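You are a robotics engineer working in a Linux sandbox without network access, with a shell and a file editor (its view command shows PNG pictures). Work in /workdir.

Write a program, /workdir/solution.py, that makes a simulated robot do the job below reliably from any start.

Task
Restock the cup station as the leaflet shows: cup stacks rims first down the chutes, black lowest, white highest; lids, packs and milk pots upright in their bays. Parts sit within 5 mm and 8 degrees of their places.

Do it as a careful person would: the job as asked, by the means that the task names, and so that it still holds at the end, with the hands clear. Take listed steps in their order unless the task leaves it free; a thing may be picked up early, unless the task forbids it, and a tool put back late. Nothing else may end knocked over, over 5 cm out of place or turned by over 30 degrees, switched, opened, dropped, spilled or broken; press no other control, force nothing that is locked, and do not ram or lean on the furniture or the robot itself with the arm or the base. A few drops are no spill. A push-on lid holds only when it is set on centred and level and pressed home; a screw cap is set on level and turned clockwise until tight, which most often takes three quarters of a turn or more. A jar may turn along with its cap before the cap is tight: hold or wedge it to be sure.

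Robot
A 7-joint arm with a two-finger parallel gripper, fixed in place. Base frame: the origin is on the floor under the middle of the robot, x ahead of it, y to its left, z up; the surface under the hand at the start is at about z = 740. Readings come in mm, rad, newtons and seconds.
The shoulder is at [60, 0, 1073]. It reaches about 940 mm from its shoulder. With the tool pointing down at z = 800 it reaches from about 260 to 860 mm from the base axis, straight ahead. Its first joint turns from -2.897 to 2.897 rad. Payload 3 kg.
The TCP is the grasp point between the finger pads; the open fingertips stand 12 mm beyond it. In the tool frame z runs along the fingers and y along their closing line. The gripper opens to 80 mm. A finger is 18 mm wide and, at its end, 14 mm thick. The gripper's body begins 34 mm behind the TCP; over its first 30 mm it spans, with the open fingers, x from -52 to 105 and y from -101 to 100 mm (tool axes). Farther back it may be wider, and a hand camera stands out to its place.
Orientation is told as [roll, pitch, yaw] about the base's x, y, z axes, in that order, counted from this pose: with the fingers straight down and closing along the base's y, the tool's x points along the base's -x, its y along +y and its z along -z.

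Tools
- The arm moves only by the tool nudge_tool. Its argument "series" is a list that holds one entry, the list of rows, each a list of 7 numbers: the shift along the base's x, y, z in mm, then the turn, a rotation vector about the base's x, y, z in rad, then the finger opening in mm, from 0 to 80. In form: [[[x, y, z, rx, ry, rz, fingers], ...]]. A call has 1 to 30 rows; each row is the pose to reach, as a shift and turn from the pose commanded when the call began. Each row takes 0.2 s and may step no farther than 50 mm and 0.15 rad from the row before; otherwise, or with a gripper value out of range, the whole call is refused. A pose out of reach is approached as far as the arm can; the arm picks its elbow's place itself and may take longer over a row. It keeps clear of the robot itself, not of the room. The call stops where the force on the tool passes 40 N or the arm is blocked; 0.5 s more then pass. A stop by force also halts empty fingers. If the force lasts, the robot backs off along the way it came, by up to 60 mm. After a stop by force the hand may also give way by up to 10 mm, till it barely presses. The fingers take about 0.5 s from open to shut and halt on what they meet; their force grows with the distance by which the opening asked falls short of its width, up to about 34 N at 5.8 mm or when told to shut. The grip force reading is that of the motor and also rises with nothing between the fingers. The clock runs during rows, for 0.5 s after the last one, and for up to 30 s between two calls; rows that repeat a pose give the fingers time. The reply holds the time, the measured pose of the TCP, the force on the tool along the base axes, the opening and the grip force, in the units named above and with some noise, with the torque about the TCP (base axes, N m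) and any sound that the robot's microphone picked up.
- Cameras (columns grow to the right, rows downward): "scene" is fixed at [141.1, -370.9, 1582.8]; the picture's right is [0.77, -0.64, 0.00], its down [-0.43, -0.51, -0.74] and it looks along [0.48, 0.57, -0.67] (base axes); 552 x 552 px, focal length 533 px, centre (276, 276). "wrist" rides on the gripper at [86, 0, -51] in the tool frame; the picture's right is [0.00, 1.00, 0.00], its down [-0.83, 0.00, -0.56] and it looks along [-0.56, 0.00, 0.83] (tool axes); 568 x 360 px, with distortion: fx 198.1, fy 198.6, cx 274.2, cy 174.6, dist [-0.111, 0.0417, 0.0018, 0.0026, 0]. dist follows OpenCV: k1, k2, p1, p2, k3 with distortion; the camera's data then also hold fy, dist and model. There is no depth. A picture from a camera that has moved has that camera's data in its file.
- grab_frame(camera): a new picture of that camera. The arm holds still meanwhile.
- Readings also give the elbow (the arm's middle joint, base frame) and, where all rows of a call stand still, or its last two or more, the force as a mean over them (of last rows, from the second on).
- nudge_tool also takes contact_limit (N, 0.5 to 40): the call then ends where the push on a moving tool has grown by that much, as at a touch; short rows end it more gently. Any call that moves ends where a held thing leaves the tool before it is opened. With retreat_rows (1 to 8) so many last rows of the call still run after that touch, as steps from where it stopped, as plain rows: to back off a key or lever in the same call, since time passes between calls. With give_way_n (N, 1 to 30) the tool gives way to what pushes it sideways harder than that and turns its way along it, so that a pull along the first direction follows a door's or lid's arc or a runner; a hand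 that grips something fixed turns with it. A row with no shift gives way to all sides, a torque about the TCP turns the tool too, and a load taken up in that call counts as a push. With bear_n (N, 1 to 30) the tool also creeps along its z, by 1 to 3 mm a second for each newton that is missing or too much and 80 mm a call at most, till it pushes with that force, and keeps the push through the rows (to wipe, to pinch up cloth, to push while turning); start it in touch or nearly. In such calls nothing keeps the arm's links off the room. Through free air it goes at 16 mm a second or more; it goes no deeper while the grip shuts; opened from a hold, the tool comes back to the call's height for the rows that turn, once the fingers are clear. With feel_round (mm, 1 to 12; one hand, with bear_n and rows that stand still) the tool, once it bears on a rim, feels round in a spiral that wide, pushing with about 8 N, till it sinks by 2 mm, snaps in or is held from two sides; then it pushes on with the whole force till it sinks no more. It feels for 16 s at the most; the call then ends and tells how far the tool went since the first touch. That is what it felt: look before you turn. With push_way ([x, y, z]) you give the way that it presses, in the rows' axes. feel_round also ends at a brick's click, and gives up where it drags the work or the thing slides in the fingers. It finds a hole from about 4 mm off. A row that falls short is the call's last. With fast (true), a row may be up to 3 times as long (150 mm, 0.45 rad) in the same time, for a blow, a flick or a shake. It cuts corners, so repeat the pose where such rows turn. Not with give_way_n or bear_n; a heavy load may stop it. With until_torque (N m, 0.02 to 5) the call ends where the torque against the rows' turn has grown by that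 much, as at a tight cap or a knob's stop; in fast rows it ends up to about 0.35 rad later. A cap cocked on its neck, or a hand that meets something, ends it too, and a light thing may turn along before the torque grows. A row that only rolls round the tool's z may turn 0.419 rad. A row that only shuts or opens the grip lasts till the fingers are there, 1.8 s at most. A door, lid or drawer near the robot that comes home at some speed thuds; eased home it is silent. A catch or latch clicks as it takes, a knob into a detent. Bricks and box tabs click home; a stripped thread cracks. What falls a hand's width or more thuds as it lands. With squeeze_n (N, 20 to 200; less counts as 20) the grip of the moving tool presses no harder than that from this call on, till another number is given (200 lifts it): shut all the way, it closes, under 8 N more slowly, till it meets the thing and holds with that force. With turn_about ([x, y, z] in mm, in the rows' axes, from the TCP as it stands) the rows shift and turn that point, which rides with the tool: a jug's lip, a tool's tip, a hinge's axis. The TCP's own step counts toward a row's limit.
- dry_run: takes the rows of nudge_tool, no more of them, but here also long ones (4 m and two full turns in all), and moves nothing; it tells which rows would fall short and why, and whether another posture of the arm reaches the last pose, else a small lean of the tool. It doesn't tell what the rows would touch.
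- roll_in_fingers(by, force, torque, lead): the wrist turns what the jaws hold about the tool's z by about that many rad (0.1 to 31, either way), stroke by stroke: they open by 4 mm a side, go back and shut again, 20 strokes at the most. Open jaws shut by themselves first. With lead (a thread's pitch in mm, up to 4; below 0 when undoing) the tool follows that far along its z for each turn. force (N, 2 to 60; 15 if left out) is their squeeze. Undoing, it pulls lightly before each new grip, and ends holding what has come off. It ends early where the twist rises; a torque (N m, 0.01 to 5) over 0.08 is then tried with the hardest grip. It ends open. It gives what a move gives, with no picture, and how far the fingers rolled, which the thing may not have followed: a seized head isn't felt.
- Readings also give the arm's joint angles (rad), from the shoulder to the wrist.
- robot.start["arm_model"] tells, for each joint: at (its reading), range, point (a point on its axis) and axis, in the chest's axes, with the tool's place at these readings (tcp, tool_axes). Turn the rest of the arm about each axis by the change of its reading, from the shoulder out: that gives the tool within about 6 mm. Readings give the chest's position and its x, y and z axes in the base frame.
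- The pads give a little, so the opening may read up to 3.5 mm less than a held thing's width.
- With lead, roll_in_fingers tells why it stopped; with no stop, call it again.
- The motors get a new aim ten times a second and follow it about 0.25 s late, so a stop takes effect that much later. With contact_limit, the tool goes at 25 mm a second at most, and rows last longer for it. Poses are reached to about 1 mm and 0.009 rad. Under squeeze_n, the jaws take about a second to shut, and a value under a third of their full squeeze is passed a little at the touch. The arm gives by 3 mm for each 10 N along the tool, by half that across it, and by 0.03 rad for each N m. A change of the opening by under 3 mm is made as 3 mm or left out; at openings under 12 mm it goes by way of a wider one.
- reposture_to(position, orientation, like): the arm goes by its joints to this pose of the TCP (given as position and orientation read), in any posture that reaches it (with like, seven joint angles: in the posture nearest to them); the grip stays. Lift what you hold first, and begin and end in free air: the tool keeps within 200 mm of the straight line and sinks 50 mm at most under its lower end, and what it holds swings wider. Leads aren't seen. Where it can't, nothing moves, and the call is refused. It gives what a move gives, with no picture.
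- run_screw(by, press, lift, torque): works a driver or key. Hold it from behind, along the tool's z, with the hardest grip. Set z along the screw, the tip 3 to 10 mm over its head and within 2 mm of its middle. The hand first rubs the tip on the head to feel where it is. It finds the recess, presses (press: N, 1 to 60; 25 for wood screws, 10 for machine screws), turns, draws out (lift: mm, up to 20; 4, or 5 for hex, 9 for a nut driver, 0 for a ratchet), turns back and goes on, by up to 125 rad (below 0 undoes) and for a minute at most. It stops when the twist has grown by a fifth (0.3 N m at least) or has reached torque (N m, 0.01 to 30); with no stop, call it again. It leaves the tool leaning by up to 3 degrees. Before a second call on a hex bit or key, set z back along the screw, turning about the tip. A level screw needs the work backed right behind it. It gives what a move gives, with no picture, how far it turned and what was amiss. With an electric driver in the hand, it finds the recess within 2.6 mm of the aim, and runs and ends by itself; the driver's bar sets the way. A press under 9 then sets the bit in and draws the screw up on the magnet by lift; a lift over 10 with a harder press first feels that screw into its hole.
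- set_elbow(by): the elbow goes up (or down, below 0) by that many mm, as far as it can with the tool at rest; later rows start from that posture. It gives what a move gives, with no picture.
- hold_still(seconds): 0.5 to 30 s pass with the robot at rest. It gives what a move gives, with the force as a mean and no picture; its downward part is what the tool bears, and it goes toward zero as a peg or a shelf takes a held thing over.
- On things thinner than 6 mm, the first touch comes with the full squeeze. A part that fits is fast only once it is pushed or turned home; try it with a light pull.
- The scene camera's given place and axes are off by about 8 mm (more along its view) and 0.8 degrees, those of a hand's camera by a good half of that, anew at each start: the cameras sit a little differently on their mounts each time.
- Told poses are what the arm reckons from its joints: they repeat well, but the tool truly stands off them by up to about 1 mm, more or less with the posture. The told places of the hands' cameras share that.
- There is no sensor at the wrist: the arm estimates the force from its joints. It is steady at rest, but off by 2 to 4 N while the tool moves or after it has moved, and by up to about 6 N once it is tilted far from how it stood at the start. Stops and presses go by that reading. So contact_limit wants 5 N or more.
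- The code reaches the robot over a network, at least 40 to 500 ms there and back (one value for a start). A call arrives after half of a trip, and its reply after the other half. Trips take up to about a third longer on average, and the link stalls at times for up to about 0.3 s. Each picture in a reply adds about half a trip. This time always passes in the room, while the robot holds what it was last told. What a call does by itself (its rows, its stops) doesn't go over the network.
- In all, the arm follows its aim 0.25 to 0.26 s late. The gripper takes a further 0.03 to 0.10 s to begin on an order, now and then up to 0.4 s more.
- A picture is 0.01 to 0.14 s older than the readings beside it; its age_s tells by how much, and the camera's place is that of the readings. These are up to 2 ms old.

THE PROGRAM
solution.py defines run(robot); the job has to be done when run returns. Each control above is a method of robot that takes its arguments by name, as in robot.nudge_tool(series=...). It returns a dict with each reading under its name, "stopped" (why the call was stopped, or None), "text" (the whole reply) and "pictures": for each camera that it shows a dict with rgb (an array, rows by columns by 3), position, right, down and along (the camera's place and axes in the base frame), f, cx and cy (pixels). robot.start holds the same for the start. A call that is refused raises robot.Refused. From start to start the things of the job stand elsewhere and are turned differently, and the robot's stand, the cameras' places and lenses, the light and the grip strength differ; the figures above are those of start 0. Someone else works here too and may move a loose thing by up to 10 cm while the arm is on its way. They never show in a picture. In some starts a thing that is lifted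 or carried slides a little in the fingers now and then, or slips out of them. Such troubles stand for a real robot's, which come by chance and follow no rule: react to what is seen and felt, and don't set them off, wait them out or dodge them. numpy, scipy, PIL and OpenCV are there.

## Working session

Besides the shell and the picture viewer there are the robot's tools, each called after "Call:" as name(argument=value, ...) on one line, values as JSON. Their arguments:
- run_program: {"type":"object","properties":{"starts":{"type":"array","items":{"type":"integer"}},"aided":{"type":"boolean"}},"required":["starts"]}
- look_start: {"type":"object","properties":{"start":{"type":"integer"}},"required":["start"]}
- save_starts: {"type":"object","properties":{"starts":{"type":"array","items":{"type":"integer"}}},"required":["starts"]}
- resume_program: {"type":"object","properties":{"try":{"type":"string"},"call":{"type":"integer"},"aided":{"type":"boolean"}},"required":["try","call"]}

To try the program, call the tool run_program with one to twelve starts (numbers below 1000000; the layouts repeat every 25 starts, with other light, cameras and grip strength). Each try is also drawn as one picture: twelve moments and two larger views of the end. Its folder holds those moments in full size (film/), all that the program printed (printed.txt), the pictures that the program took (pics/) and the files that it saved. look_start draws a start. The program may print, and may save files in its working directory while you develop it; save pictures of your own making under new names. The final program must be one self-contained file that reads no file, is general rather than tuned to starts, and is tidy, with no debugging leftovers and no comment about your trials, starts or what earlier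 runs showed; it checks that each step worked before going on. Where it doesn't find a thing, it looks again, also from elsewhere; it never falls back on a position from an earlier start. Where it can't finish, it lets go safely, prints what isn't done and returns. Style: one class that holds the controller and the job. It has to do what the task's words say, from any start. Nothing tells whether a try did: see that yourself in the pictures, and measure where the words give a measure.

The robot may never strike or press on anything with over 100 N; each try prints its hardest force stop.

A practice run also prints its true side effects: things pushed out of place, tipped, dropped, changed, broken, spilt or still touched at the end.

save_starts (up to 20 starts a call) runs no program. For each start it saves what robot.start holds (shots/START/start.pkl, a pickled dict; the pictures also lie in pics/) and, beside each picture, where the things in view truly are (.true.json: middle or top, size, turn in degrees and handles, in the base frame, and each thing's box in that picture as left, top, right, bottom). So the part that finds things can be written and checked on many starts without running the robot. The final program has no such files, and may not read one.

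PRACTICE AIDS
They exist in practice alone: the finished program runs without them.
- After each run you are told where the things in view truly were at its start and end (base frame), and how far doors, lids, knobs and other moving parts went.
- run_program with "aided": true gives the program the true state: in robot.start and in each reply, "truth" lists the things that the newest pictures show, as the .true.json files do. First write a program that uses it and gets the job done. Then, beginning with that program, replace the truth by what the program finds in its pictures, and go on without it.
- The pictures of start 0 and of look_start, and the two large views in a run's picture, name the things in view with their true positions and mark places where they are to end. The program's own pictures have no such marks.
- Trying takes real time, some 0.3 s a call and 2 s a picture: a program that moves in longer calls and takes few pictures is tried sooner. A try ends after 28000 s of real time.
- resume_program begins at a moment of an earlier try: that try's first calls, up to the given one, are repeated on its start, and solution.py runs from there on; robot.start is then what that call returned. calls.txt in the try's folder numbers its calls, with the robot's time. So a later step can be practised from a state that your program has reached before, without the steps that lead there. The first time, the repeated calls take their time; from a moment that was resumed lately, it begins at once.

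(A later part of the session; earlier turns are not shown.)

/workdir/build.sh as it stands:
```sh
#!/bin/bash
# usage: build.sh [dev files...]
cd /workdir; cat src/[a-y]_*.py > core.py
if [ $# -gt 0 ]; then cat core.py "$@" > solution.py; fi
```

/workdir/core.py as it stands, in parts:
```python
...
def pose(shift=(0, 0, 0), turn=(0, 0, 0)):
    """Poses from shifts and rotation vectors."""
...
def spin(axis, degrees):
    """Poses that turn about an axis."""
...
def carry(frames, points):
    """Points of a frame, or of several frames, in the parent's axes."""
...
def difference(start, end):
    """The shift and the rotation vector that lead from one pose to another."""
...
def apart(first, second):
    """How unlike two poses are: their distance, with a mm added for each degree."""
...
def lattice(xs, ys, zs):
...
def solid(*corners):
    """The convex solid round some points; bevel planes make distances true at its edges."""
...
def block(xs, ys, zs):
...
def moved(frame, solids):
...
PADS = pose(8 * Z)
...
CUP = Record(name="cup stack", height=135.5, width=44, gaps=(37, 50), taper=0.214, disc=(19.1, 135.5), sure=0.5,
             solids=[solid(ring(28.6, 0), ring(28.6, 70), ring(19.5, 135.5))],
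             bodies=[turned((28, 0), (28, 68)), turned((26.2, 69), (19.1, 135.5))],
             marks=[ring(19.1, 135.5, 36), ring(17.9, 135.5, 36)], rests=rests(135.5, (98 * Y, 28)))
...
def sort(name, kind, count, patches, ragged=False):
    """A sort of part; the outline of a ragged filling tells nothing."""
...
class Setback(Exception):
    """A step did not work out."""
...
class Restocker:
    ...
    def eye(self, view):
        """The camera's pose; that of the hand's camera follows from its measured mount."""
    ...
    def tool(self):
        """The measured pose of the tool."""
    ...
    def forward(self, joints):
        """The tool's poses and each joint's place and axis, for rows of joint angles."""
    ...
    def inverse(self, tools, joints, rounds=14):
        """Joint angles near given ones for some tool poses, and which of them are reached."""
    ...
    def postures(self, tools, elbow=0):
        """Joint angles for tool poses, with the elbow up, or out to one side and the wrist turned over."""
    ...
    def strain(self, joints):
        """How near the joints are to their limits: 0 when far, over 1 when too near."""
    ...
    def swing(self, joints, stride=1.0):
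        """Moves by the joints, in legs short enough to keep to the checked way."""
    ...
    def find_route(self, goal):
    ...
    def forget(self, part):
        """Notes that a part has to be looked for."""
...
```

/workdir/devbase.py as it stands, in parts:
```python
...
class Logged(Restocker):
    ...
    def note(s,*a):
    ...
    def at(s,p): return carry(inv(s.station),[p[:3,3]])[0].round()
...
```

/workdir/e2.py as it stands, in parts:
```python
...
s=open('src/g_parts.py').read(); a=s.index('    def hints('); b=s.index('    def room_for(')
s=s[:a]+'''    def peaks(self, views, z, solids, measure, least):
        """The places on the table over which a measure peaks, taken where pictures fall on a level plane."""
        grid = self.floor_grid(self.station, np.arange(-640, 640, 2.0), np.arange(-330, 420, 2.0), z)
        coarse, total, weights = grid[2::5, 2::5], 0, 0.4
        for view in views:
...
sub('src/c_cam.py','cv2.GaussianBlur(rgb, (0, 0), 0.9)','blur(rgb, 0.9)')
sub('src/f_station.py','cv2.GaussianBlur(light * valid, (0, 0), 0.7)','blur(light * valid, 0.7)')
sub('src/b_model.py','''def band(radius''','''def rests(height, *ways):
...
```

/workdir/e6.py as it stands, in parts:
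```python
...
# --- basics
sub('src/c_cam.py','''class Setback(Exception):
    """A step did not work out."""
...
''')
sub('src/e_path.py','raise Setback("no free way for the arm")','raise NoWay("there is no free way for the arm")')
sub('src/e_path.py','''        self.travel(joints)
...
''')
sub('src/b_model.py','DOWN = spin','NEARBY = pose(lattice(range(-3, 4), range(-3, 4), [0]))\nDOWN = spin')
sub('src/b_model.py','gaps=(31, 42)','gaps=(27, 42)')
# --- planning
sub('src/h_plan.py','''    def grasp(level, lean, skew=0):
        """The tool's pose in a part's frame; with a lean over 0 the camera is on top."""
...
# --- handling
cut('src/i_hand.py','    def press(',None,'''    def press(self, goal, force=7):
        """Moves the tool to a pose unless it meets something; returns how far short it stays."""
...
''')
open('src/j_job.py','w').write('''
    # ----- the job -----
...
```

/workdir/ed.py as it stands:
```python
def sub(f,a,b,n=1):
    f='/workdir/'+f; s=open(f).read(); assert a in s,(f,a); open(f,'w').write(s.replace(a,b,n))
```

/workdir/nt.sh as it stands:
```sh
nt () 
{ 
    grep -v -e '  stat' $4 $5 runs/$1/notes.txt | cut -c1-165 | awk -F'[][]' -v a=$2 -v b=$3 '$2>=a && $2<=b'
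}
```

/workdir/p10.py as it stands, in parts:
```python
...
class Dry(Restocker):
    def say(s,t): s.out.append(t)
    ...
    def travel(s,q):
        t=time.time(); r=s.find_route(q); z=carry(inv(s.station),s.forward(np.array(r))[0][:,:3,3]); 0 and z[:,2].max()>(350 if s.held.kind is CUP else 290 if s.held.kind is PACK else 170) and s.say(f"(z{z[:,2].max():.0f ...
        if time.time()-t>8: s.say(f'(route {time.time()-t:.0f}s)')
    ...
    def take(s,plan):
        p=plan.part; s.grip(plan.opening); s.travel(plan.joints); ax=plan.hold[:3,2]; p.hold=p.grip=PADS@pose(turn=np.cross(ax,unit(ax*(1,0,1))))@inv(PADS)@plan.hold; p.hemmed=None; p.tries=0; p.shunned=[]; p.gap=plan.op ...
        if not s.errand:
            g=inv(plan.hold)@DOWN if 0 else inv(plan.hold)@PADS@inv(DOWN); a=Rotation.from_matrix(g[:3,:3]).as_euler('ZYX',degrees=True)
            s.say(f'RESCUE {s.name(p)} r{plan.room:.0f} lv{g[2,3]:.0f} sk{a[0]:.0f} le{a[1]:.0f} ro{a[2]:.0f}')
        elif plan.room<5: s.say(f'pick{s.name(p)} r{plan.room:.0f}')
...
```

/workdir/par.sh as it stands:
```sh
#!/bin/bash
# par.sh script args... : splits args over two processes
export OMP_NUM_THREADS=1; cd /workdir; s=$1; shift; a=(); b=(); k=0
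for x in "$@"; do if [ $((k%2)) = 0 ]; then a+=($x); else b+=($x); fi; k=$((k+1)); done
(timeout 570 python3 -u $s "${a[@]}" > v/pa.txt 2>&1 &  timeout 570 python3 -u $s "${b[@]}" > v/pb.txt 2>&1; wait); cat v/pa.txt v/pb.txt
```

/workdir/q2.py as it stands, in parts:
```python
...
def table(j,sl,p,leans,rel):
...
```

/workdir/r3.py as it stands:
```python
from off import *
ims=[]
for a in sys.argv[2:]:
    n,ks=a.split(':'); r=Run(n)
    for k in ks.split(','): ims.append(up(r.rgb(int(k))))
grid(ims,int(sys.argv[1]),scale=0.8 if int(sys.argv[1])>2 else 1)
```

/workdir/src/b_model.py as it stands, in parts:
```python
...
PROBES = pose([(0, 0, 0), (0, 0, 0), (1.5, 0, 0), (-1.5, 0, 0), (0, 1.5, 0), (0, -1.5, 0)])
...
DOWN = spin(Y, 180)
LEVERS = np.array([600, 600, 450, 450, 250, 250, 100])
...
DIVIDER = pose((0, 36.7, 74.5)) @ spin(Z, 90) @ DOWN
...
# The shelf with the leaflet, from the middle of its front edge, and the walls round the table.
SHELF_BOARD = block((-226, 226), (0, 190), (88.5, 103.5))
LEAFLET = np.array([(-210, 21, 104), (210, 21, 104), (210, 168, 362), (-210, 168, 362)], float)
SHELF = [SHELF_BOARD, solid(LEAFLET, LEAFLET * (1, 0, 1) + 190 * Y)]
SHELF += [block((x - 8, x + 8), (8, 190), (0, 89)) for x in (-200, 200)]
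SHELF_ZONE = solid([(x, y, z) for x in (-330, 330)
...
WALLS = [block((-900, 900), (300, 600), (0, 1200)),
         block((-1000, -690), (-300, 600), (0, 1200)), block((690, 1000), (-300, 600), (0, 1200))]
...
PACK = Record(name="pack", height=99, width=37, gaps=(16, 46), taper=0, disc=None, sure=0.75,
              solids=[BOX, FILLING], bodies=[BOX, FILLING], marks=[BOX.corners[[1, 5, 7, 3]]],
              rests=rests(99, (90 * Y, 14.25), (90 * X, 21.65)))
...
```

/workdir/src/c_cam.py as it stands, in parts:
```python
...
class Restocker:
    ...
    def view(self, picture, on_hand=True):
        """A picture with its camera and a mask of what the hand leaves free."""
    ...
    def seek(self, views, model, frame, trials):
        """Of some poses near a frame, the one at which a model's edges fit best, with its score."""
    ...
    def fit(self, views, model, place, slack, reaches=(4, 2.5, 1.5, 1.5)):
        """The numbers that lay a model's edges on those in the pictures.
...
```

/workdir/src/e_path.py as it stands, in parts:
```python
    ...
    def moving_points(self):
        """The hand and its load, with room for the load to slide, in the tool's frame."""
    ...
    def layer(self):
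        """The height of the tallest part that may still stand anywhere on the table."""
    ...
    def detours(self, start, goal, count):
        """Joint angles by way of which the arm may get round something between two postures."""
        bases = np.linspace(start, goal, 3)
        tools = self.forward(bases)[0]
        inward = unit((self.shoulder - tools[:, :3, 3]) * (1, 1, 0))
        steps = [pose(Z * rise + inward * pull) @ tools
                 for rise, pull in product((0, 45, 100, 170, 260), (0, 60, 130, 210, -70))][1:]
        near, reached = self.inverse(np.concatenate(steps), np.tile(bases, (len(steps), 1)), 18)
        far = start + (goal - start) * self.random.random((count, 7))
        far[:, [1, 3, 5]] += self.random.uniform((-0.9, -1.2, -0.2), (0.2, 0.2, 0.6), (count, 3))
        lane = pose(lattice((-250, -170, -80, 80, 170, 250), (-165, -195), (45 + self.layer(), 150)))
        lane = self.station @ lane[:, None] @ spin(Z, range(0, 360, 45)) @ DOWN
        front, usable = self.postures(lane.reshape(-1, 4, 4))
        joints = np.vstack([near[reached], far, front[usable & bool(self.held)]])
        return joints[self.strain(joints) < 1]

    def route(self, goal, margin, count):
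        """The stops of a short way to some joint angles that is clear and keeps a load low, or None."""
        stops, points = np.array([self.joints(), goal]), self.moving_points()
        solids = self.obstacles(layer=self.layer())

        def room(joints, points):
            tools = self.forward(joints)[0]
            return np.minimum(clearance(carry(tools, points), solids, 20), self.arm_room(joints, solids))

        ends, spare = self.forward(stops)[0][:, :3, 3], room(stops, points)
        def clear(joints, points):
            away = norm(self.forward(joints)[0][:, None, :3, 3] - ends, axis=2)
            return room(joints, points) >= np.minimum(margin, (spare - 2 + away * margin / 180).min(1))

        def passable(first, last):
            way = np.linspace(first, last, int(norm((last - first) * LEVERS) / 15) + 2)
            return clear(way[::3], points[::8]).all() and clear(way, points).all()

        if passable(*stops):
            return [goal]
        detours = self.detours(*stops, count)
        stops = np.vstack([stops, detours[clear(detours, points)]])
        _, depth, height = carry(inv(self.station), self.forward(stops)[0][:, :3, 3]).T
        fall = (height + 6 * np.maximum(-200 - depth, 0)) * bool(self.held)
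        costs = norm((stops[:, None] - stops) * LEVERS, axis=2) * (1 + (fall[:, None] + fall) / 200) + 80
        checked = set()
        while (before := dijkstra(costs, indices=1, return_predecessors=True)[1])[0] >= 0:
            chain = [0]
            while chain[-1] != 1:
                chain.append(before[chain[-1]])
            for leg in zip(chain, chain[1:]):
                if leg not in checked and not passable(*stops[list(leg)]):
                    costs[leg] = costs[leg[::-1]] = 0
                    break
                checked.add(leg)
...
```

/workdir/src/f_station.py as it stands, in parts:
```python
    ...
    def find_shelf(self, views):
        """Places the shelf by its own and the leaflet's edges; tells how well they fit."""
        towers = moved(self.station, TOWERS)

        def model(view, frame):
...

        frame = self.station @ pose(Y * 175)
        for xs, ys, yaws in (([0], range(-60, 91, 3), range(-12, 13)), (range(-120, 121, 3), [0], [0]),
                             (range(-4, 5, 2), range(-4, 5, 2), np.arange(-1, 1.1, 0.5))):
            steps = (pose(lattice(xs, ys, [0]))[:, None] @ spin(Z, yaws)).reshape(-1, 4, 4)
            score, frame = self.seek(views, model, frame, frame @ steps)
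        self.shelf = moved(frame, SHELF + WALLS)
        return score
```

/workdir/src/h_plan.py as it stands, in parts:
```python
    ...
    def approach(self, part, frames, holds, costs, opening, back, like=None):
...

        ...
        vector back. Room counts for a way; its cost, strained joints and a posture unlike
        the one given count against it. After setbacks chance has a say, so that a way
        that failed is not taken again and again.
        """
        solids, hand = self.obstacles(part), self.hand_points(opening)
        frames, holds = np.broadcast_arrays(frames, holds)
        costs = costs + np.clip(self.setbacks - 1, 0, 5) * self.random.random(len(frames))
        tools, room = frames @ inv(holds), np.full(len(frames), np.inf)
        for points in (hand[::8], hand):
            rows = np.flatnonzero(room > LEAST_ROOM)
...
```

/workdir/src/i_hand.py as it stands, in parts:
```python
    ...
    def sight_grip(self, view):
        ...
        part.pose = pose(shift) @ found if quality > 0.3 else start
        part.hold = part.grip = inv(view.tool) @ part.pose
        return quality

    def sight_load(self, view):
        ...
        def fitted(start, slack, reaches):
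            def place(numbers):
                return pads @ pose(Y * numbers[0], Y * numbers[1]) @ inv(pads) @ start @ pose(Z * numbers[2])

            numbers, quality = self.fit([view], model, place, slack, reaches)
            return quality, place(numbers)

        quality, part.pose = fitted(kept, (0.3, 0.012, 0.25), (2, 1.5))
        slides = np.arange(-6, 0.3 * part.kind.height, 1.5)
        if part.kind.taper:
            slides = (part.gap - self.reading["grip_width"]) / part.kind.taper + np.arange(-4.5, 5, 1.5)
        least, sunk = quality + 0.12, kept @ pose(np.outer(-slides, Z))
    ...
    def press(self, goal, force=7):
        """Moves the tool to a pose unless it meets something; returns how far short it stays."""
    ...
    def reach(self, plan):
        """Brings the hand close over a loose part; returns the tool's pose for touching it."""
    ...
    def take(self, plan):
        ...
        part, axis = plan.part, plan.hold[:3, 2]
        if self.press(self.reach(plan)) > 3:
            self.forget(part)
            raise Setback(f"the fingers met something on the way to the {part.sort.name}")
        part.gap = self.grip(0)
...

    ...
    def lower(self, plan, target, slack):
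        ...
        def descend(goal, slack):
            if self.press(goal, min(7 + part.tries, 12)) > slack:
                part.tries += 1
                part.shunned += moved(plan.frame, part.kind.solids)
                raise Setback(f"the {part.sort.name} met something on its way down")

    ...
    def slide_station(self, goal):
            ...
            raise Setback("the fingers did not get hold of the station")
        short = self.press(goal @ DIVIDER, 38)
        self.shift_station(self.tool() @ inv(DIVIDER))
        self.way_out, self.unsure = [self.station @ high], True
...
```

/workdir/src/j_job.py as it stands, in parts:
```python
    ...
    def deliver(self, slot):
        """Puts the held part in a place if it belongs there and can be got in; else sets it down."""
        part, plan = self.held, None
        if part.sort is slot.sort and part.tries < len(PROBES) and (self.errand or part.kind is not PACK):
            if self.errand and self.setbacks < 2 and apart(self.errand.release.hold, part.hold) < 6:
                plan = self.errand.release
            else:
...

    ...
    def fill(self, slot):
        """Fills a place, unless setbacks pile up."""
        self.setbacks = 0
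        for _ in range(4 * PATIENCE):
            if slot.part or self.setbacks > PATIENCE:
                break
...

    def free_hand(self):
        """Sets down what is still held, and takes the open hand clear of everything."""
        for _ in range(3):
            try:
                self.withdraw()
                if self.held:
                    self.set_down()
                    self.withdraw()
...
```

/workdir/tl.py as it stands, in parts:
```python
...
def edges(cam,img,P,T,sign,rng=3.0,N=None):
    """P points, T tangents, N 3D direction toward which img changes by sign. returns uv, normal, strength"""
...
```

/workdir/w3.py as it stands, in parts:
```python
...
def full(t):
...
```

```bash
cd /workdir; python3 - <<'E'
from ed import sub
sub('src/b_model.py','''SHELF_BOARD = block((-226, 226), (0, 190), (88.5, 103.5))
LEAFLET = np.array([(-210, 21, 104), (210, 21, 104), (210, 168, 362), (-210, 168, 362)], float)
SHELF = [SHELF_BOARD, solid(LEAFLET, LEAFLET * (1, 0, 1) + 190 * Y)]
SHELF += [block((x - 8, x + 8), (8, 190), (0, 89)) for x in (-200, 200)]''','''SHELF_BOARD = block((-229.5, 229.5), (0, 239), (88.5, 101))
LEAFLET = np.array([(-210, 23, 104.7), (210, 23, 104.7), (210, 171, 361.5), (-210, 171, 361.5)])
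SHELF = [SHELF_BOARD, solid(LEAFLET, LEAFLET * (1, 0, 1) + 210 * Y)]
SHELF += [block((x - 8, x + 8), (8, 230), (0, 89)) for x in (-200, 200)]''')
sub('src/f_station.py','''        """Places the shelf by its own and the leaflet's edges; tells how well they fit."""''','''        """Places the shelf by its own and the leaflet's edges."""''')
sub('src/f_station.py','''        frame = self.station @ pose(Y * 175)
        for xs, ys, yaws in (([0], range(-60, 91, 3), range(-12, 13)), (range(-120, 121, 3), [0], [0]),
                             (range(-4, 5, 2), range(-4, 5, 2), np.arange(-1, 1.1, 0.5))):
            steps = (pose(lattice(xs, ys, [0]))[:, None] @ spin(Z, yaws)).reshape(-1, 4, 4)
            score, frame = self.seek(views, model, frame, frame @ steps)
        self.shelf = moved(frame, SHELF + WALLS)
        return score
''','''        def place(numbers):
            return frame @ pose((*numbers[:2], 0), Z * numbers[2])

        frame = self.station @ pose(Y * 175)
        for xs, ys, yaws in (([0], range(-60, 91, 3), range(-12, 13)), (range(-120, 121, 3), [0], [0]),
                             (range(-4, 5, 2), range(-4, 5, 2), np.arange(-1, 1.1, 0.5))):
            steps = (pose(lattice(xs, ys, [0]))[:, None] @ spin(Z, yaws)).reshape(-1, 4, 4)
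            frame = self.seek(views, model, frame, frame @ steps)[1]
        self.shelf = moved(place(self.fit(views, model, place, (3, 3, 0.02))[0]), SHELF + WALLS)
''')
# failures
sub('src/c_cam.py','''        self.setbacks = 0
''','''        self.setbacks = 0
        self.bumps = []
''')
sub('src/j_job.py','''        self.setbacks = 0
        for _ in range(4''','''        self.setbacks, self.bumps = 0, []
        for _ in range(4''')
sub('src/h_plan.py','''        the one given count against it. After setbacks chance has a say, so that a way
        that failed is not taken again and again.
''','''        the one given count against it. Ways that ended in a bump are avoided, and after
        setbacks chance has a say, so that a way that failed is not taken again and again.
''')
sub('src/h_plan.py','''        costs = costs + np.clip(self.setbacks - 1, 0, 5) * self.random.random(len(frames))
        tools, room = frames @ inv(holds), np.full(len(frames), np.inf)
''','''        tools = frames @ inv(holds)
        bumps = sum((apart(tools, bump) < 14 for bump in self.bumps), np.zeros(len(tools)))
        costs = costs + 4 * bumps + np.clip(self.setbacks - 1, 0, 5) * self.random.random(len(tools))
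        room = np.where(bumps < 3, np.inf, 0)
''')
sub('src/i_hand.py','''        if self.press(self.reach(plan)) > 3:
            self.forget(part)
''','''        if self.press(tool := self.reach(plan)) > 3:
            self.bumps += [tool, tool]
            self.forget(part)
''')
sub('src/i_hand.py','''                part.tries += 1
''','''                part.tries += 1
                self.bumps.append(tool)
''')
sub('src/i_hand.py','''        part.hold = part.grip = inv(view.tool) @ part.pose
''','''        part.hold = part.grip = part.caught = inv(view.tool) @ part.pose
''')
sub('src/j_job.py','''        if part.sort is slot.sort and part.tries < len(PROBES) and (self.errand or part.kind is not PACK):
''','''        firm = part.kind is not PACK or self.errand and apart(part.grip, part.caught) < 12
        if part.sort is slot.sort and part.tries < len(PROBES) and firm:
''')
sub('src/j_job.py','''        """Puts the held part in a place if it belongs there and can be got in; else sets it down."""
''','''        """Puts the held part in a place if it belongs there and can be got in; else sets it down.

        A pack fits its bay so closely that it has to be held squarely and not have slid.
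        """
''')
sub('src/i_hand.py','''        short = self.press(goal @ DIVIDER, 38)
''','''        for _ in range(3):
            short = self.press(goal @ DIVIDER, 38)
            if not 1.5 < short < 15:
                break
''')
sub('src/e_path.py','''        lane = pose(lattice((-250, -170, -80, 80, 170, 250), (-165, -195), (45 + self.layer(), 150)))
        lane = self.station @ lane[:, None] @ spin(Z, range(0, 360, 45)) @ DOWN
        front, usable = self.postures(lane.reshape(-1, 4, 4))
        joints = np.vstack([near[reached], far, front[usable & bool(self.held)]])
        return joints[self.strain(joints) < 1]
''','''        return np.vstack([near[reached], far])

    def lane(self, start, goal):
        """Joint angles, between two postures, that carry the load low along the station's front."""
        bases = np.linspace(start, goal, 5)
        tools, points = self.forward(bases)[0], self.moving_points()
        tools[:, :3, 3] = 0
        tools[:, 2, 3] = self.layer() + 20 - carry(tools, points)[..., 2].min(1)
        spots = carry(self.station, lattice(range(-320, 321, 80), (-130, -160, -190), (0, 35, 70)))
        tools = (pose(spots)[:, None] @ tools).reshape(-1, 4, 4)
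        joints, reached = self.inverse(tools, np.tile(bases, (len(spots), 1)), 22)
        return joints[reached]

    def hazard(self, points):
        """How bad it would be to lose a load at some points: it is best low over the open table."""
        x, y, z = np.moveaxis(carry(inv(self.station), points), -1, 0)
        x = np.abs(x)
        over, behind = (x < 250) & (y > -120), (x < 270) & (y > np.where(x < 120, 60, -60))
        return 1 + z / 100 + 4 * over + 8 * behind + 0.1 * np.maximum(-180 - y, 0)
''')
sub('src/e_path.py','''is clear and keeps a load low, or None."""''','''is clear and safe for a load, or None."""''')
sub('src/e_path.py','''        if passable(*stops):
            return [goal]
        detours = self.detours(*stops, count)
        stops = np.vstack([stops, detours[clear(detours, points)]])
        _, depth, height = carry(inv(self.station), self.forward(stops)[0][:, :3, 3]).T
        fall = (height + 6 * np.maximum(-200 - depth, 0)) * bool(self.held)
        costs = norm((stops[:, None] - stops) * LEVERS, axis=2) * (1 + (fall[:, None] + fall) / 200) + 80
        checked = set()
''','''        if not self.held and passable(*stops):
            return [goal]
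        detours = np.vstack([self.detours(*stops, count)] + ([self.lane(*stops)] if self.held else []))
        detours = detours[self.strain(detours) < 1]
        stops = np.vstack([stops, detours[clear(detours, points)]])
        costs = norm((stops[:, None] - stops) * LEVERS, axis=2) + 80
        if self.held:
            places = self.forward(stops)[0][:, :3, 3]
            legs = places[:, None] - places
            hazards = [self.hazard(places + share * legs) for share in np.arange(0.05, 1, 0.1)]
            costs += (0.2 * costs + norm(legs, axis=2)) * np.mean(hazards, 0)
        checked = set()
''')
E
./build.sh devbase.py; cat p2.py | head -30; cat p9.py | head -8
```

```text
from off import *
cal=pickle.load(open('cal2.pkl','rb'))
def load(i):
    j=job(i); j.mount,j.station=cal[i]; ps,j.shelf=pickle.load(open(f'v/parts{i}.pkl','rb'))
    ps=[e for e in ps if 'pot' in e[0]]+[(q.sort+' '+q.kind.name,q.pose) for q in true_parts(truth(i)) if q.kind is not POT]
    for n,p in ps:
        so=[s for s in SORTS if s.name==n][0]; j.parts.append(Record(kind=so.kind,sort=so,pose=p,slot=None,score=1,hemmed=None,distinct=.3))
    j.home=j.station
    return j
def fill(j,n):
    for sl in j.slots[:n]:
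        c=[p for p in j.parts if p.sort is sl.sort and not p.slot]
        if c: p=c[0]; p.slot=sl; sl.part=p; p.pose=j.station@sl.seat
if __name__=='__main__':
  for i in range(1,13):
    j=load(i); print(i,'shoulder in station',carry(inv(j.station),[j.shoulder])[0].round())
  print(j.arm.low,j.arm.high)
  for i,n in ((1,3),(1,13),(1,18),(9,3),(9,18),(2,13)):
    j=load(i); fill(j,n); sl=j.slots[n]; p=[p for p in j.parts if p.sort is sl.sort and not p.slot][0]; H=HANDLING[p.kind.name]
    seat=j.station@sl.seat; frames=np.concatenate([seat@r@spin(Z,H.turns) for _,r in H.releases]); hand=j.hand_points(p.kind.width+8); S=j.obstacles(p)
    for lean in H.leans:
        T=frames@j.grasp(p.kind,lean); room=clearance(carry(T,hand),S,12); k=np.flatnonzero(room>2)
        if not len(k): print(i,n,lean,'no room',room.max()); continue
        o=[]
        for w in (0*Z,seat[:3,2]*(H.depth+12),seat[:3,2]*(H.depth+12)+Z*100):
            q,ok=j.inverse(pose(w)@T[k]); o.append((int(ok.sum()),int((ok&(j.strain(q)<1)).sum()),int((ok&(j.arm_room(q,S)>2)).sum())))
        print(i,n,lean,len(k),room.max().round(1),o,bool(j.plan_release(p,sl,inv(j.grasp(p.kind,lean)))))
from p2 import *
# full offline plan incl. routes
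def setq(j,q,w):
    T=j.forward(q[None])[0][0]; j.reading=dict(j.reading); j.reading.update({'joint angles':list(q),'grip_width':w,'position':T[:3,3],'orientation':Rotation.from_matrix((T@DOWN)[:3,:3]).as_euler('xyz')})
def go(j,q,w,out,n):
    t=time.time()
    try:
        r=j.route(q); z=j.forward(np.vstack([j.joints(),r]))[0][:,:3,3]; z=carry(inv(j.station),z)
```

```bash
cd /workdir; python3 - <<'E'
from ed import sub
sub('p2.py','''    j.home=j.station
''','''    j.home=j.station
    A=np.c_[lattice((-226,226),(0,190),(88.5,103.5)),np.ones(8)]; F=np.eye(4); F[:3]=np.linalg.lstsq(A,j.shelf[0].corners,rcond=None)[0].T
    j.shelf=moved(F@pose((2 if i==6 else 0,-1.5,0)),SHELF+WALLS)
''')
sub('p10.py','p.hold=p.grip=PADS','p.hold=p.grip=p.caught=PADS')
sub('p10.py',"0 and z[:,2].max()>(350 if s.held.kind is CUP else 290 if s.held.kind is PACK else 170) and s.say(f\"(z{z[:,2].max():.0f})\");","os.environ.get('ROUTE') and s.held and s.say(str(np.vstack([carry(inv(s.station),[s.tool()[:3,3]]),z]).round(-1).astype(int).tolist()).replace(' ','').replace('],[','>')[1:-1]+f'{time.time()-t:.0f}s');")
sub('p10.py','from p2 import *','from p2 import *\nimport os,warnings; warnings.simplefilter("ignore")')
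E
ROUTE=1 ./par.sh p10.py 4 6
```

```text
4 59s [-270,20,300>-320,-130,330>-170,-170,280]0s 0 [-240,-100,300>-240,-160,310>-170,-120,280]0s 1 [-370,-120,300>-230,-70,340>-170,-80,320]0s 2 [-290,100,310>-320,-130,310>-160,-160,310>170,-180,290]1s 3 [-410,80,300>-240,-160,300>80,-160,270>170,-120,280]2s 4 [-330,-40,300>-240,-130,340>80,-130,340>170,-70,330]1s 5 SLIDE [-60.   0.] True 0.0 RESCUE suP[189,146] r3 lv90 sk-170 le0 ro0 [250,120,240>320,-130,240>160,-160,270>-160,-160,240>-340,-170,240]23s (route 23s) ->suP[-400,-168] r12 SLIDE [ 0. -0.] True 0.0 [-50,-150,220>-90,40,220]0s 6 [380,160,220>240,-160,220>80,-160,260>-20,-30,280]3s 7 [320,60,220>240,-130,260>160,-160,260>80,-130,220>80,40,220]1s 8 RESCUE coP[249,132] r11 lv74 sk70 le12 ro0 [250,130,220>320,90,220]0s ->coP[320,84] r12 [320,80,220>330,150,320>30,90,280]1s 9 [-400,-170,220>-90,-180,270>20,-30,280]0s 10 [410,10,220>230,-150,250>80,-130,260>20,40,280]3s 11 [400,-100,120>240,-190,150>80,-190,160>-60,-30,130]1s 12 [220,-170,120>160,-190,120>80,-130,120>60,-30,130]0s 13 [120,-180,120>0,-130,160>0,-130,120>0,-30,130]1s 14 [-120,-210,100>-70,-90,90]0s 15 [40,-170,90>70,-90,90]0s 16 [-260,-190,100>-80,-160,120>0,-160,80>-20,-90,90]2s 17 [300,-40,100>240,-160,120>190,-170,140>80,-190,120>20,-90,90]7s 18
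6 57s [-320,290,300>-320,-130,280>-170,-170,280]0s 0 [-350,110,300>-330,60,300>-240,-130,300>-170,-120,280]1s 1 [-420,-80,300>-240,-130,330>-170,-80,320]0s 2 [-250,90,300>-320,-130,300>-160,-160,340>170,-170,280]3s 3 [-280,20,300>-320,-130,300>-240,-160,300>80,-160,300>170,-120,280]6s 4 [-400,20,300>-240,-130,340>80,-160,340>170,-80,320]3s 5 [490,-70,220>160,-160,260>-90,40,220]4s 6 [390,110,220>240,-160,260>80,-130,260>-50,40,280]4s 7 [-10,150,220>40,100,270>90,40,220]0s 8 RESCUE coP[220,150] r6 lv90 sk30 le-12 ro0 [210,130,240>210,130,280>-160,-160,310>-340,-130,240]2s ->coP[-340,-132] r12 [-340,-130,220>-80,-130,290>50,40,280]2s 9 RESCUE suP[323,269] r12 lv74 sk-100 le45 ro0 [320,240,220>330,180,260>340,120,220]0s ->suP[340,120] r12 [340,120,220>310,70,220>240,-130,260>80,-130,260>-20,40,280]2s 10 RESCUE suP[256,266] r7 lv74 sk-10 le-25 ro-22 [260,260,220>310,200,270>340,120,220]0s ->suP[340,120] r12 [340,120,220>240,-160,260>80,-130,260>20,40,280]5s 11 [290,-170,120>160,-190,120>0,-130,120>-60,-30,130]1s 12 [320,-30,120>240,-160,120>160,-190,120>80,-160,120>60,-30,130]1s 13 [400,-170,120>160,-190,150>0,-130,120>0,-30,130]3s 14 [0,-160,100>-70,-90,90]0s 15 [80,-170,100>0,-160,80>0,-160,90>70,-90,90]0s 16 [180,-180,100>70,-180,90>-20,-90,90]0s 17 [-150,-190,100>0,-160,80>20,-90,90]0s 18
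```

```bash
cd /workdir; cat > dev4.py <<'E'
class Dropper(Logged):
    """lets go of the load at a random point of its way, to practise the recovery"""
    KINDS=None; SHARE=0.6
    def __init__(s,robot):
        super().__init__(robot); s.dice=np.random.default_rng(int(abs(robot.start['position'][0]*10)+time.time())%100000); s.done=set(); s.now=None; s.drops=[]
    def fill(s,slot):
        s.now=[k for k,q in enumerate(s.slots) if q is slot][0]; super().fill(slot)
    def travel(s,goal):
        if not s.held or s.now in s.done or not s.errand: return super().travel(goal)
        s.done.add(s.now)
        if s.dice.random()>s.SHARE or (s.KINDS and s.held.kind.name not in s.KINDS): return super().travel(goal)
        stops=[s.joints()]+s.find_route(goal); P=s.forward(np.array(stops))[0][:,:3,3]; L=np.r_[0,np.cumsum(norm(np.diff(P,axis=0),axis=1))]
        d=s.dice.random()*L[-1]; k=np.searchsorted(L,d)-1; f=(d-L[k])/(L[k+1]-L[k])
        for q in stops[1:k+1]: s.swing(q)
        f0=max(0,f-40/(L[k+1]-L[k])); f1=min(1,f+40/(L[k+1]-L[k])); s.swing(stops[k]+(stops[k+1]-stops[k])*f0)
        sh,tu=difference(s.tool(),s.forward((stops[k]+(stops[k+1]-stops[k])*f1)[None])[0][0]); n=max(3,int(norm(tu)/0.14)+1); part=s.held
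        s.opening=min(80,part.gap+14); rows=[[*map(float,np.r_[sh,tu]*(i+1)/n),float(s.opening)] for i in range(n)]
        s.held=None; s.reading=s.robot.nudge_tool(series=[rows]); part.pose=s.tool()@part.hold; s.forget(part)
        s.note('DROP',s.now,part.sort.name,s.at(part.pose)); s.drops.append(s.now)
        raise Setback('dropped')
    def report(s,t):
        s.note('SETBACK',t)
        if 'not done' in str(t): print(t)
    def save(s):
        super().save(); print('drops',s.drops,'unfilled',[k for k,q in enumerate(s.slots) if not q.part])
Job=Dropper
E
./build.sh devbase.py dev4.py
```

```text
(no output)
```

Call:
run_program(starts=[31,28], aided=true)

```text
start 31: the program ran to its end; ended at 4015 s after 1591 calls; force stops 0; side effects: rs cups a1 on the floor; picture: runs/017_start31/film.png
truly, at the start (base frame, mm): cup station middle [441.0, 371.0, 837.0], turned -45.0 degrees; black espresso cup stack middle [344.0, 645.0, 808.0], turned -28.0 degrees; brown espresso cup stack middle [265.0, 699.0, 808.0], turned -61.0 degrees; white espresso cup stack middle [95.0, 610.0, 808.0], turned -60.0 degrees; black espresso cup stack middle [428.0, 802.0, 808.0], turned 21.0 degrees; brown espresso cup stack middle [260.0, 575.0, 808.0], turned 122.0 degrees; white espresso cup stack middle [180.0, 665.0, 808.0], turned -55.0 degrees; black espresso lid stack middle [643.0, 127.0, 763.0], turned -40.0 degrees; white espresso lid stack middle [601.0, -33.0, 763.0], turned -89.0 degrees; black espresso lid stack middle [526.0, 46.0, 763.0], turned -51.0 degrees; stirrer pack middle [734.0, -21.0, 789.0], turned 128.0 degrees; stirrer pack middle [799.0, 173.0, 789.0], turned 143.0 degrees; sugar pack middle [811.0, 377.0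, 789.0], turned 141.0 degrees; sugar pack middle [860.0, 332.0, 789.0], turned -6.0 degrees; coffee pack middle [703.0, 321.0, 789.0], turned -176.0 degrees; coffee pack middle [544.0, 486.0, 789.0], turned 53.0 degrees
truly, at the end (base frame, mm): cup station middle [441.0, 371.0, 837.0], turned -45.0 degrees; black espresso cup stack middle [525.0, 206.0, 821.0], turned -100.0 degrees; brown espresso cup stack middle [197.0, 237.0, 28.0], turned 107.0 degrees; white espresso cup stack middle [591.0, 274.0, 915.0], turned -53.0 degrees; black espresso cup stack middle [278.0, 453.0, 821.0], turned -130.0 degrees; brown espresso cup stack middle [312.0, 486.0, 868.0], turned 22.0 degrees; white espresso cup stack middle [345.0, 520.0, 916.0], turned -46.0 degrees; black espresso lid stack middle [478.0, 306.0, 771.0], turned -97.0 degrees; white espresso lid stack middle [422.0, 356.0, 785.0], turned -100.0 degrees; black espresso lid stack middle [377.0, 407.0, 771.0], turned -24.0 degrees; stirrer pack middle [407.0, 460.0, 841.0], turned 135.0 degrees; stirrer pack middle [431.0, 435.0, 841.0], turned 134.0 degrees; sugar pack middle [481.0, 385.0, 841.0], turned 135.0 degrees; sugar pack middle [456.0, 410.0, 841.0], turned 135.0 degrees; coffee pack middle [505.0, 361.0, 841.0], turned 135.0 degrees; coffee pack middle [530.0, 336.0, 841.0], turned -45.0 degrees
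not done: brown cup stack
drops [1, 8, 10, 12, 14, 15, 18] unfilled [4]
filled 18 2609 4014.2

start 28: the program ran to its end; ended at 8187 s after 3240 calls; force stops 7, the hardest at 50 N; side effects: rs cups b1 on the floor; picture: runs/017_start28/film.png
truly, at the start (base frame, mm): cup station middle [538.0, 243.0, 837.0], turned -88.0 degrees; black espresso cup stack middle [527.0, 521.0, 808.0], turned -93.0 degrees; brown espresso cup stack middle [632.0, 655.0, 808.0], turned -170.0 degrees; white espresso cup stack middle [436.0, 666.0, 808.0], turned -60.0 degrees; black espresso cup stack middle [722.0, 534.0, 808.0], turned -144.0 degrees; brown espresso cup stack middle [442.0, 519.0, 808.0], turned -91.0 degrees; white espresso cup stack middle [624.0, 567.0, 808.0], turned -70.0 degrees; black espresso lid stack middle [364.0, -163.0, 763.0], turned 48.0 degrees; white espresso lid stack middle [454.0, -43.0, 763.0], turned -96.0 degrees; black espresso lid stack middle [359.0, 52.0, 763.0], turned 174.0 degrees; stirrer pack middle [636.0, -86.0, 789.0], turned -144.0 degrees; stirrer pack middle [478.0, -127.0, 789.0], turned -54.0 degrees; sugar pack middle [542.0, -243.0, 789.0], turned -85.0 degrees; sugar pack middle [558.0, -112.0, 789.0], turned 71.0 degrees; coffee pack middle [653.0, -11.0, 789.0], turned -137.0 degrees; coffee pack middle [552.0, -52.0, 789.0], turned 92.0 degrees
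truly, at the end (base frame, mm): cup station middle [538.0, 244.0, 837.0], turned -88.0 degrees; black espresso cup stack middle [489.0, 491.0, 768.0], turned -33.0 degrees; brown espresso cup stack middle [523.0, 418.0, 868.0], turned 97.0 degrees; white espresso cup stack middle [580.0, 73.0, 916.0], turned -146.0 degrees; black espresso cup stack middle [475.0, 416.0, 820.0], turned 45.0 degrees; white espresso cup stack middle [570.0, 417.0, 915.0], turned -14.0 degrees; black espresso lid stack middle [515.0, 314.0, 771.0], turned -88.0 degrees; white espresso lid stack middle [514.0, 244.0, 783.0], turned 144.0 degrees; black espresso lid stack middle [393.0, 283.0, 771.0], turned -90.0 degrees; stirrer pack middle [575.0, 296.0, 841.0], turned 92.0 degrees; stirrer pack middle [574.0, 331.0, 841.0], turned 92.0 degrees; sugar pack middle [576.0, 227.0, 841.0], turned -89.0 degrees; sugar pack middle [576.0, 262.0, 841.0], turned 92.0 degrees; coffee pack middle [577.0, 193.0, 841.0], turned 92.0 degrees; coffee pack middle [579.0, 158.0, 841.0], turned -88.0 degrees; milk pot middle [451.0, 317.0, 764.0], turned -132.0 degrees
solution.py:1774: UserWarning: Gimbal lock detected. Setting third angle to zero since it is not possible to uniquely determine all angles.
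  self.fetch(slot)
not done: black cup stack, brown cup stack, black lid stack, milk pot
drops [0, 1, 2, 5, 6, 7, 9, 10, 12, 13, 15, 18] unfilled [3, 4, 13, 17]
filled 15 6765 8186.3
```

```bash
cd /workdir; grep -e DROP -e SETBACK -e FOUND -e RESCUE -e DRAG -e unseen runs/017_start31/notes.txt | grep -v "SETBACK dropped" | cut -c1-125 | awk '{k=$0; sub(/^\[[0-9]+\] /,"",k); if (c[k]++<2) print}' | head -70
```

```text
[15] FOUND 19 0.59
[26] DROP 1 brown cup stack [-174.  -41.  195.]
[29] FOUND 18 []
[30]   unseen brown cup stack [-174.   37.   79.] 0.24 0.0
[31]   unseen brown cup stack [-174.   37.   79.] 0.29 0.0
[32]   unseen brown cup stack [-174.   37.   79.] 0.0 None
[33]   unseen brown cup stack [-174.   37.   79.] 0.23 1.0
[34]   unseen brown cup stack [-174.   37.   79.] 0.23 None
[35]   unseen brown cup stack [-174.   37.   79.] 0.24 None
[43] FOUND 18 []
[72] SETBACK a brown cup stack is not to be found
[97] DROP 8 coffee pack [ 25. 111. 208.]
[100] FOUND 18 [('coffee pack', [-7.0, 153.0, 0.0], 0.91, 1.0)]
[123] RESCUE coffee pack [221. 149.   0.] room 6.13 level 90.0 skew/lean/roll [-150.  -12.    0.] q [ 0.5  0.6  0.   1.3 -0. 
[132] FOUND 18 [('coffee pack', [-341.0, -150.0, 0.0], 0.95, 1.0)]
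[155] RESCUE sugar pack [323. 267.   0.] room 12.0 level 74.0 skew/lean/roll [80. 45. -0.] q [0.3 0.8 0.  1.2 0.9 0.8 1.6]
[164] FOUND 18 [('sugar pack', [340.0, 120.0, 0.0], 1.03, 1.0)]
[184] DROP 10 sugar pack [  96. -131.  177.]
[187] FOUND 18 [('milk pot', [54.0, -164.0, 0.0], 0.86, 1.0), ('sugar pack', [111.0, -199.0, 14.0], 0.84, 0.0)]
[203] RESCUE sugar pack [ 111. -199.   14.] room 6.82 level 74.0 skew/lean/roll [180.  65.   0.] q [ 2.7  0.2 -1.8  2.6  2.7 
[212] FOUND 18 [('sugar pack', [-380.0, -131.0, 0.0], 1.05, 1.0)]
[235] RESCUE sugar pack [257. 263.   0.] room 11.2 level 74.0 skew/lean/roll [ 10. -12. -22.] q [ 0.4  1.2  0.   0.5  0.4  1.
[244] FOUND 18 [('sugar pack', [-340.0, -154.0, 0.0], 1.07, 1.0)]
[271] DROP 12 black lid stack [ 238. -126.  165.]
[274] FOUND 18 [('black lid stack', [263.0, -95.0, 0.0], 0.71, 1.0)]
[304]   unseen black lid stack [ 70. -23.   8.] 0.28 0.76
[309] DROP 14 white lid stack [ 136. -124.  169.]
[312] FOUND 18 [('white lid stack', [156.0, -156.0, 30.0], 0.54, 0.0)]
[328] RESCUE white lid stack [ 156. -156.   30.] room 2.09 level 20.48 skew/lean/roll [-180.   50. -158.] q [ 0.2 -0.4  0.1  
[337] FOUND 18 [('white lid stack', [420.0, -178.0, 30.0], 0.55, 0.0)]
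[353] RESCUE white lid stack [ 420. -178.   30.] room 12.0 level 35.0 skew/lean/roll [ 0. 65.  0.] q [ 0.8  0.4 -0.8  2.2 -0.
[358] SETBACK the white lid stack has slid in the fingers
[365] DROP 15 milk pot [ -40. -114.  160.]
[368] FOUND 18 [('milk pot', [23.0, -167.0, 0.0], 0.88, 1.0)]
[386] SETBACK the milk pot is not seen where it was
[389] FOUND 18 [('milk pot', [117.0, -144.0, 0.0], 0.88, 1.0)]
[428] FOUND 18 [('milk pot', [326.0, -149.0, 0.0], 0.85, 1.0)]
[455] DROP 18 milk pot [ 36. -93. 159.]
[458] FOUND 18 [('milk pot', [85.0, -127.0, 0.0], 0.87, 1.0)]
[484]   unseen white cup stack [-174.   85.  127.] 0.0 None
[484]   unseen white cup stack [-174.   85.  127.] 0.0 None
[484]   unseen black cup stack [174. -11.  31.] 0.0 None
[484]   unseen white cup stack [174.  85. 127.] 0.0 None
[484]   unseen white cup stack [174.  85. 127.] 0.0 None
[484] SETBACK a brown cup stack is not to be found
[487]   unseen white cup stack [-174.   85.  127.] 0.05 None
[487]   unseen black cup stack [174. -11.  31.] 0.0 None
[487]   unseen stirrer pack [-87.  37.  52.] 0.73 0.14
[487]   unseen milk pot [ 25. -86.  11.] 0.84 0.5
[487] SETBACK not done: brown cup stack
```

```bash
cd /workdir; grep -e DROP -e SETBACK -e FOUND -e RESCUE -e DRAG  -e 'STOP.*40' runs/017_start28/notes.txt | grep -v "SETBACK dropped" | sed 's/skew.*//' | cut -c1-110 | awk '{k=$0; sub(/^\[[0-9]+\] /,"",k); if (c[k]++<1) print}' | head -90
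```

```text
[15] FOUND 19 0.66
[19] DROP 0 black cup stack [-282.  -10.  209.]
[22] FOUND 18 [('milk pot', [-220.0, -201.0, 0.0], 0.86, 1.0), ('black cup stack', [-271.0, 19.0, 37.0], 0.73,
[30] FOUND 18 []
[49] DROP 1 brown cup stack [-227.  -56.  210.]
[52] FOUND 18 [('milk pot', [-210.0, -236.0, 0.0], 0.81, 1.0), ('brown cup stack', [-286.0, -122.0, 37.0], 0.8
[74] RESCUE milk pot [-210. -236.    0.] room 12.0 level 23.0 
[83] FOUND 18 [('milk pot', [481.0, 120.0, 0.0], 0.85, 1.0)]
[110] DROP 2 white cup stack [-248.  -41.  233.]
[113] FOUND 18 [('white cup stack', [-313.0, -71.0, 37.0], 0.74, -0.1)]
[136] SETBACK there is no way to bring a black cup stack to its place
[139] FOUND 18 [('black cup stack', [-272.0, 22.0, 37.0], 0.77, -0.1)]
[158] FOUND 18 [('black cup stack', [-272.0, 21.0, 34.0], 0.83, -0.1)]
[177] FOUND 18 [('black cup stack', [-273.0, 21.0, 37.0], 0.78, -0.1)]
[193] SETBACK a brown cup stack is not to be found
[197] DROP 5 white cup stack [153.  -2. 239.]
[200] FOUND 17 []
[222] FOUND 18 [('white cup stack', [118.0, -238.0, 37.0], 0.33, -0.1)]
[222] RESCUE white cup stack [ 118. -238.   37.] room 4.5 level 60.98 
[223] SETBACK the milk pot is not seen where it was
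[226] FOUND 17 [('milk pot', [47.0, -249.0, 0.0], 0.81, 1.0)]
[240] FOUND 18 [('white cup stack', [103.0, -232.0, 37.0], 0.42, -0.1)]
[248] RESCUE white cup stack [ 103. -232.   37.] room 2.47 level 60.98 
[249] SETBACK the white cup stack is not seen where it was
[252] FOUND 18 [('white cup stack', [109.0, -239.0, 37.0], 0.42, -0.1)]
[268] RESCUE white cup stack [ 109. -239.   37.] room 2.91 level 60.98 
[273] FOUND 18 [('white cup stack', [105.0, -232.0, 37.0], 0.4, -0.1)]
[289] RESCUE white cup stack [ 105. -232.   37.] room 2.47 level 60.98 
[293] FOUND 18 [('white cup stack', [109.0, -257.0, 37.0], 0.41, -0.1)]
[309] RESCUE white cup stack [ 109. -257.   37.] room 4.1 level 110.0 
[327] FOUND 18 [('white cup stack', [102.0, -239.0, 37.0], 0.41, -0.1)]
[335] RESCUE white cup stack [ 102. -239.   37.] room 2.17 level 60.98 
[353] FOUND 18 [('white cup stack', [113.0, -89.0, 51.0], 0.66, -0.2)]
[361] RESCUE black lid stack [ 184. -185.    0.] room 11.69 level 35.0 
[370] FOUND 18 [('black lid stack', [-398.0, -149.0, 0.0], 0.71, 1.0)]
[398] DROP 6 stirrer pack [269. -47. 190.]
[401] FOUND 18 [('stirrer pack', [301.0, 35.0, 22.0], 0.77, 0.0)]
[423] SETBACK the stirrer pack met something on its way down
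[426] RESCUE stirrer pack [301.  35.  22.] room 7.9 level 74.0 
[435] FOUND 18 [('stirrer pack', [502.0, -115.0, 0.0], 0.86, 1.0)]
[455] DROP 7 stirrer pack [  81. -129.  177.]
[458] FOUND 18 [('stirrer pack', [140.0, -150.0, 22.0], 0.58, 0.0)]
[474] RESCUE stirrer pack [ 140. -150.   22.] room 12.0 level 74.0 
[474] SETBACK the arm refuses a move: it found no way there; nothing moved
[474] RESCUE stirrer pack [ 140. -150.   22.] room 11.67 level 90.0 
[481] RESCUE coffee pack [259. 106.   0.] room 12.0 level 74.0 
[490] FOUND 18 [('coffee pack', [321.0, 121.0, 0.0], 1.07, 1.0)]
[510] DROP 9 coffee pack [278. 129. 190.]
[513] FOUND 18 [('coffee pack', [321.0, 122.0, 0.0], 1.04, 1.0)]
[540] DROP 10 sugar pack [ 158. -122.  178.]
[543] FOUND 18 [('sugar pack', [236.0, -127.0, 0.0], 0.75, 1.0)]
[577] DROP 12 black lid stack [-141. -127.  169.]
[580] FOUND 18 [('black lid stack', [-225.0, -143.0, 0.0], 0.67, 1.0)]
[607] DROP 13 black lid stack [ 55. -31. 170.]
[632] SETBACK a black lid stack is not to be found
[643] DROP 15 milk pot [  97. -120.  162.]
[646] FOUND 17 [('milk pot', [194.0, -189.0, 0.0], 0.85, 1.0)]
[682] SETBACK the milk pot met something on its way down
[692] FOUND 17 [('milk pot', [481.0, -115.0, 0.0], 0.82, 1.0)]
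[700] FOUND 18 [('black lid stack', [375.0, -273.0, 30.0], 0.38, 0.0)]
[709] SETBACK the black lid stack is not seen where it was
[738] DROP 18 milk pot [ 113. -110.  163.]
[741] FOUND 16 []
[763] FOUND 17 [('milk pot', [248.0, 375.0, 14.0], 0.31, 0.2)]
[771] SETBACK the milk pot has slid in the fingers
[776] FOUND 17 [('milk pot', [381.0, -5.0, 0.0], 0.86, 1.0)]
[813] FOUND 17 [('milk pot', [327.0, 9.0, 14.0], 0.51, 0.2)]
[842] FOUND 17 [('milk pot', [321.0, 14.0, 0.0], 0.83, 1.0)]
[861] FOUND 17 [('black cup stack', [-272.0, 21.0, 34.0], 0.86, -0.1)]
[880] FOUND 17 [('black cup stack', [-272.0, 22.0, 37.0], 0.77, -0.1)]
[899] FOUND 17 [('black cup stack', [-273.0, 22.0, 37.0], 0.78, -0.1)]
[924] FOUND 17 [('stirrer pack', [440.0, -43.0, 0.0], 0.93, 1.0)]
[962] FOUND 17 [('milk pot', [421.0, -43.0, 0.0], 0.85, 1.0)]
[993] FOUND 17 [('milk pot', [362.0, -6.0, 0.0], 0.82, 1.0)]
[1027] FOUND 17 [('milk pot', [361.0, -27.0, 0.0], 0.85, 1.0)]
[1063] SETBACK not done: black cup stack, brown cup stack, black lid stack, milk pot
```

```bash
cd /workdir; . nt.sh; nt 017_start31 353 361 -e xxx; grep -n -e "white lid" runs/017_start28/notes.txt | cut -c1-150 | head; python3 r3.py 3 017_start31:358,360,361,482 017_start28:609,612,640,1061,1062
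```

```text
[353] FOUND 18 []
[353] RESCUE white lid stack [ 420. -178.   30.] room 12.0 level 35.0 skew/lean/roll [ 0. 65.  0.] q [ 0.8  0.4 -0.8  2.2 -0.3  0.4  1.7]
[355]   width 59.8
[357]   load 0.61 [-1.5  0.7  1.1 -0.  10.9 -0. ] 59.8
[357] PUT [14] room 8.91 q [ 0.7 -0.   0.1  2.6  2.2  0.5  0.3]
[358]   load 0.49 [-5.6  0.8  4.7 -0.  15.  -0. ] 59.8
[358] SETBACK the white lid stack has slid in the fingers
[358] PUT [14] room 11.88 q [ 0.7 -0.1  0.1  2.7  2.2  0.4  0.3]
[359]   load 0.48 [-5.6  0.8  4.7 -0.  15.3 -0. ] 59.8
[360]   load 0.51 [-5.6  0.8  4.8 -0.  15.5 -0. ] 59.8
[361] TAKE milk pot [  -0. -159.    0.] room 12.0 level 23.0 skew/lean/roll [  0. -15.   0.] q [ 0.7 -0.2 -0.   2.7  0.3  0.8 -2.4]
286:[541]   faint white lid stack [282. -93.   0.] 0.38
287:[543]   faint white lid stack [282. -93.   0.] 0.34
340:[632] TAKE white lid stack [282. -93.   0.] room 12.0 level 35.0 skew/lean/roll [  0. -20.   0.] q [-0.2 -0.1 -0.   2.5  0.3  1.  -2.6]
```

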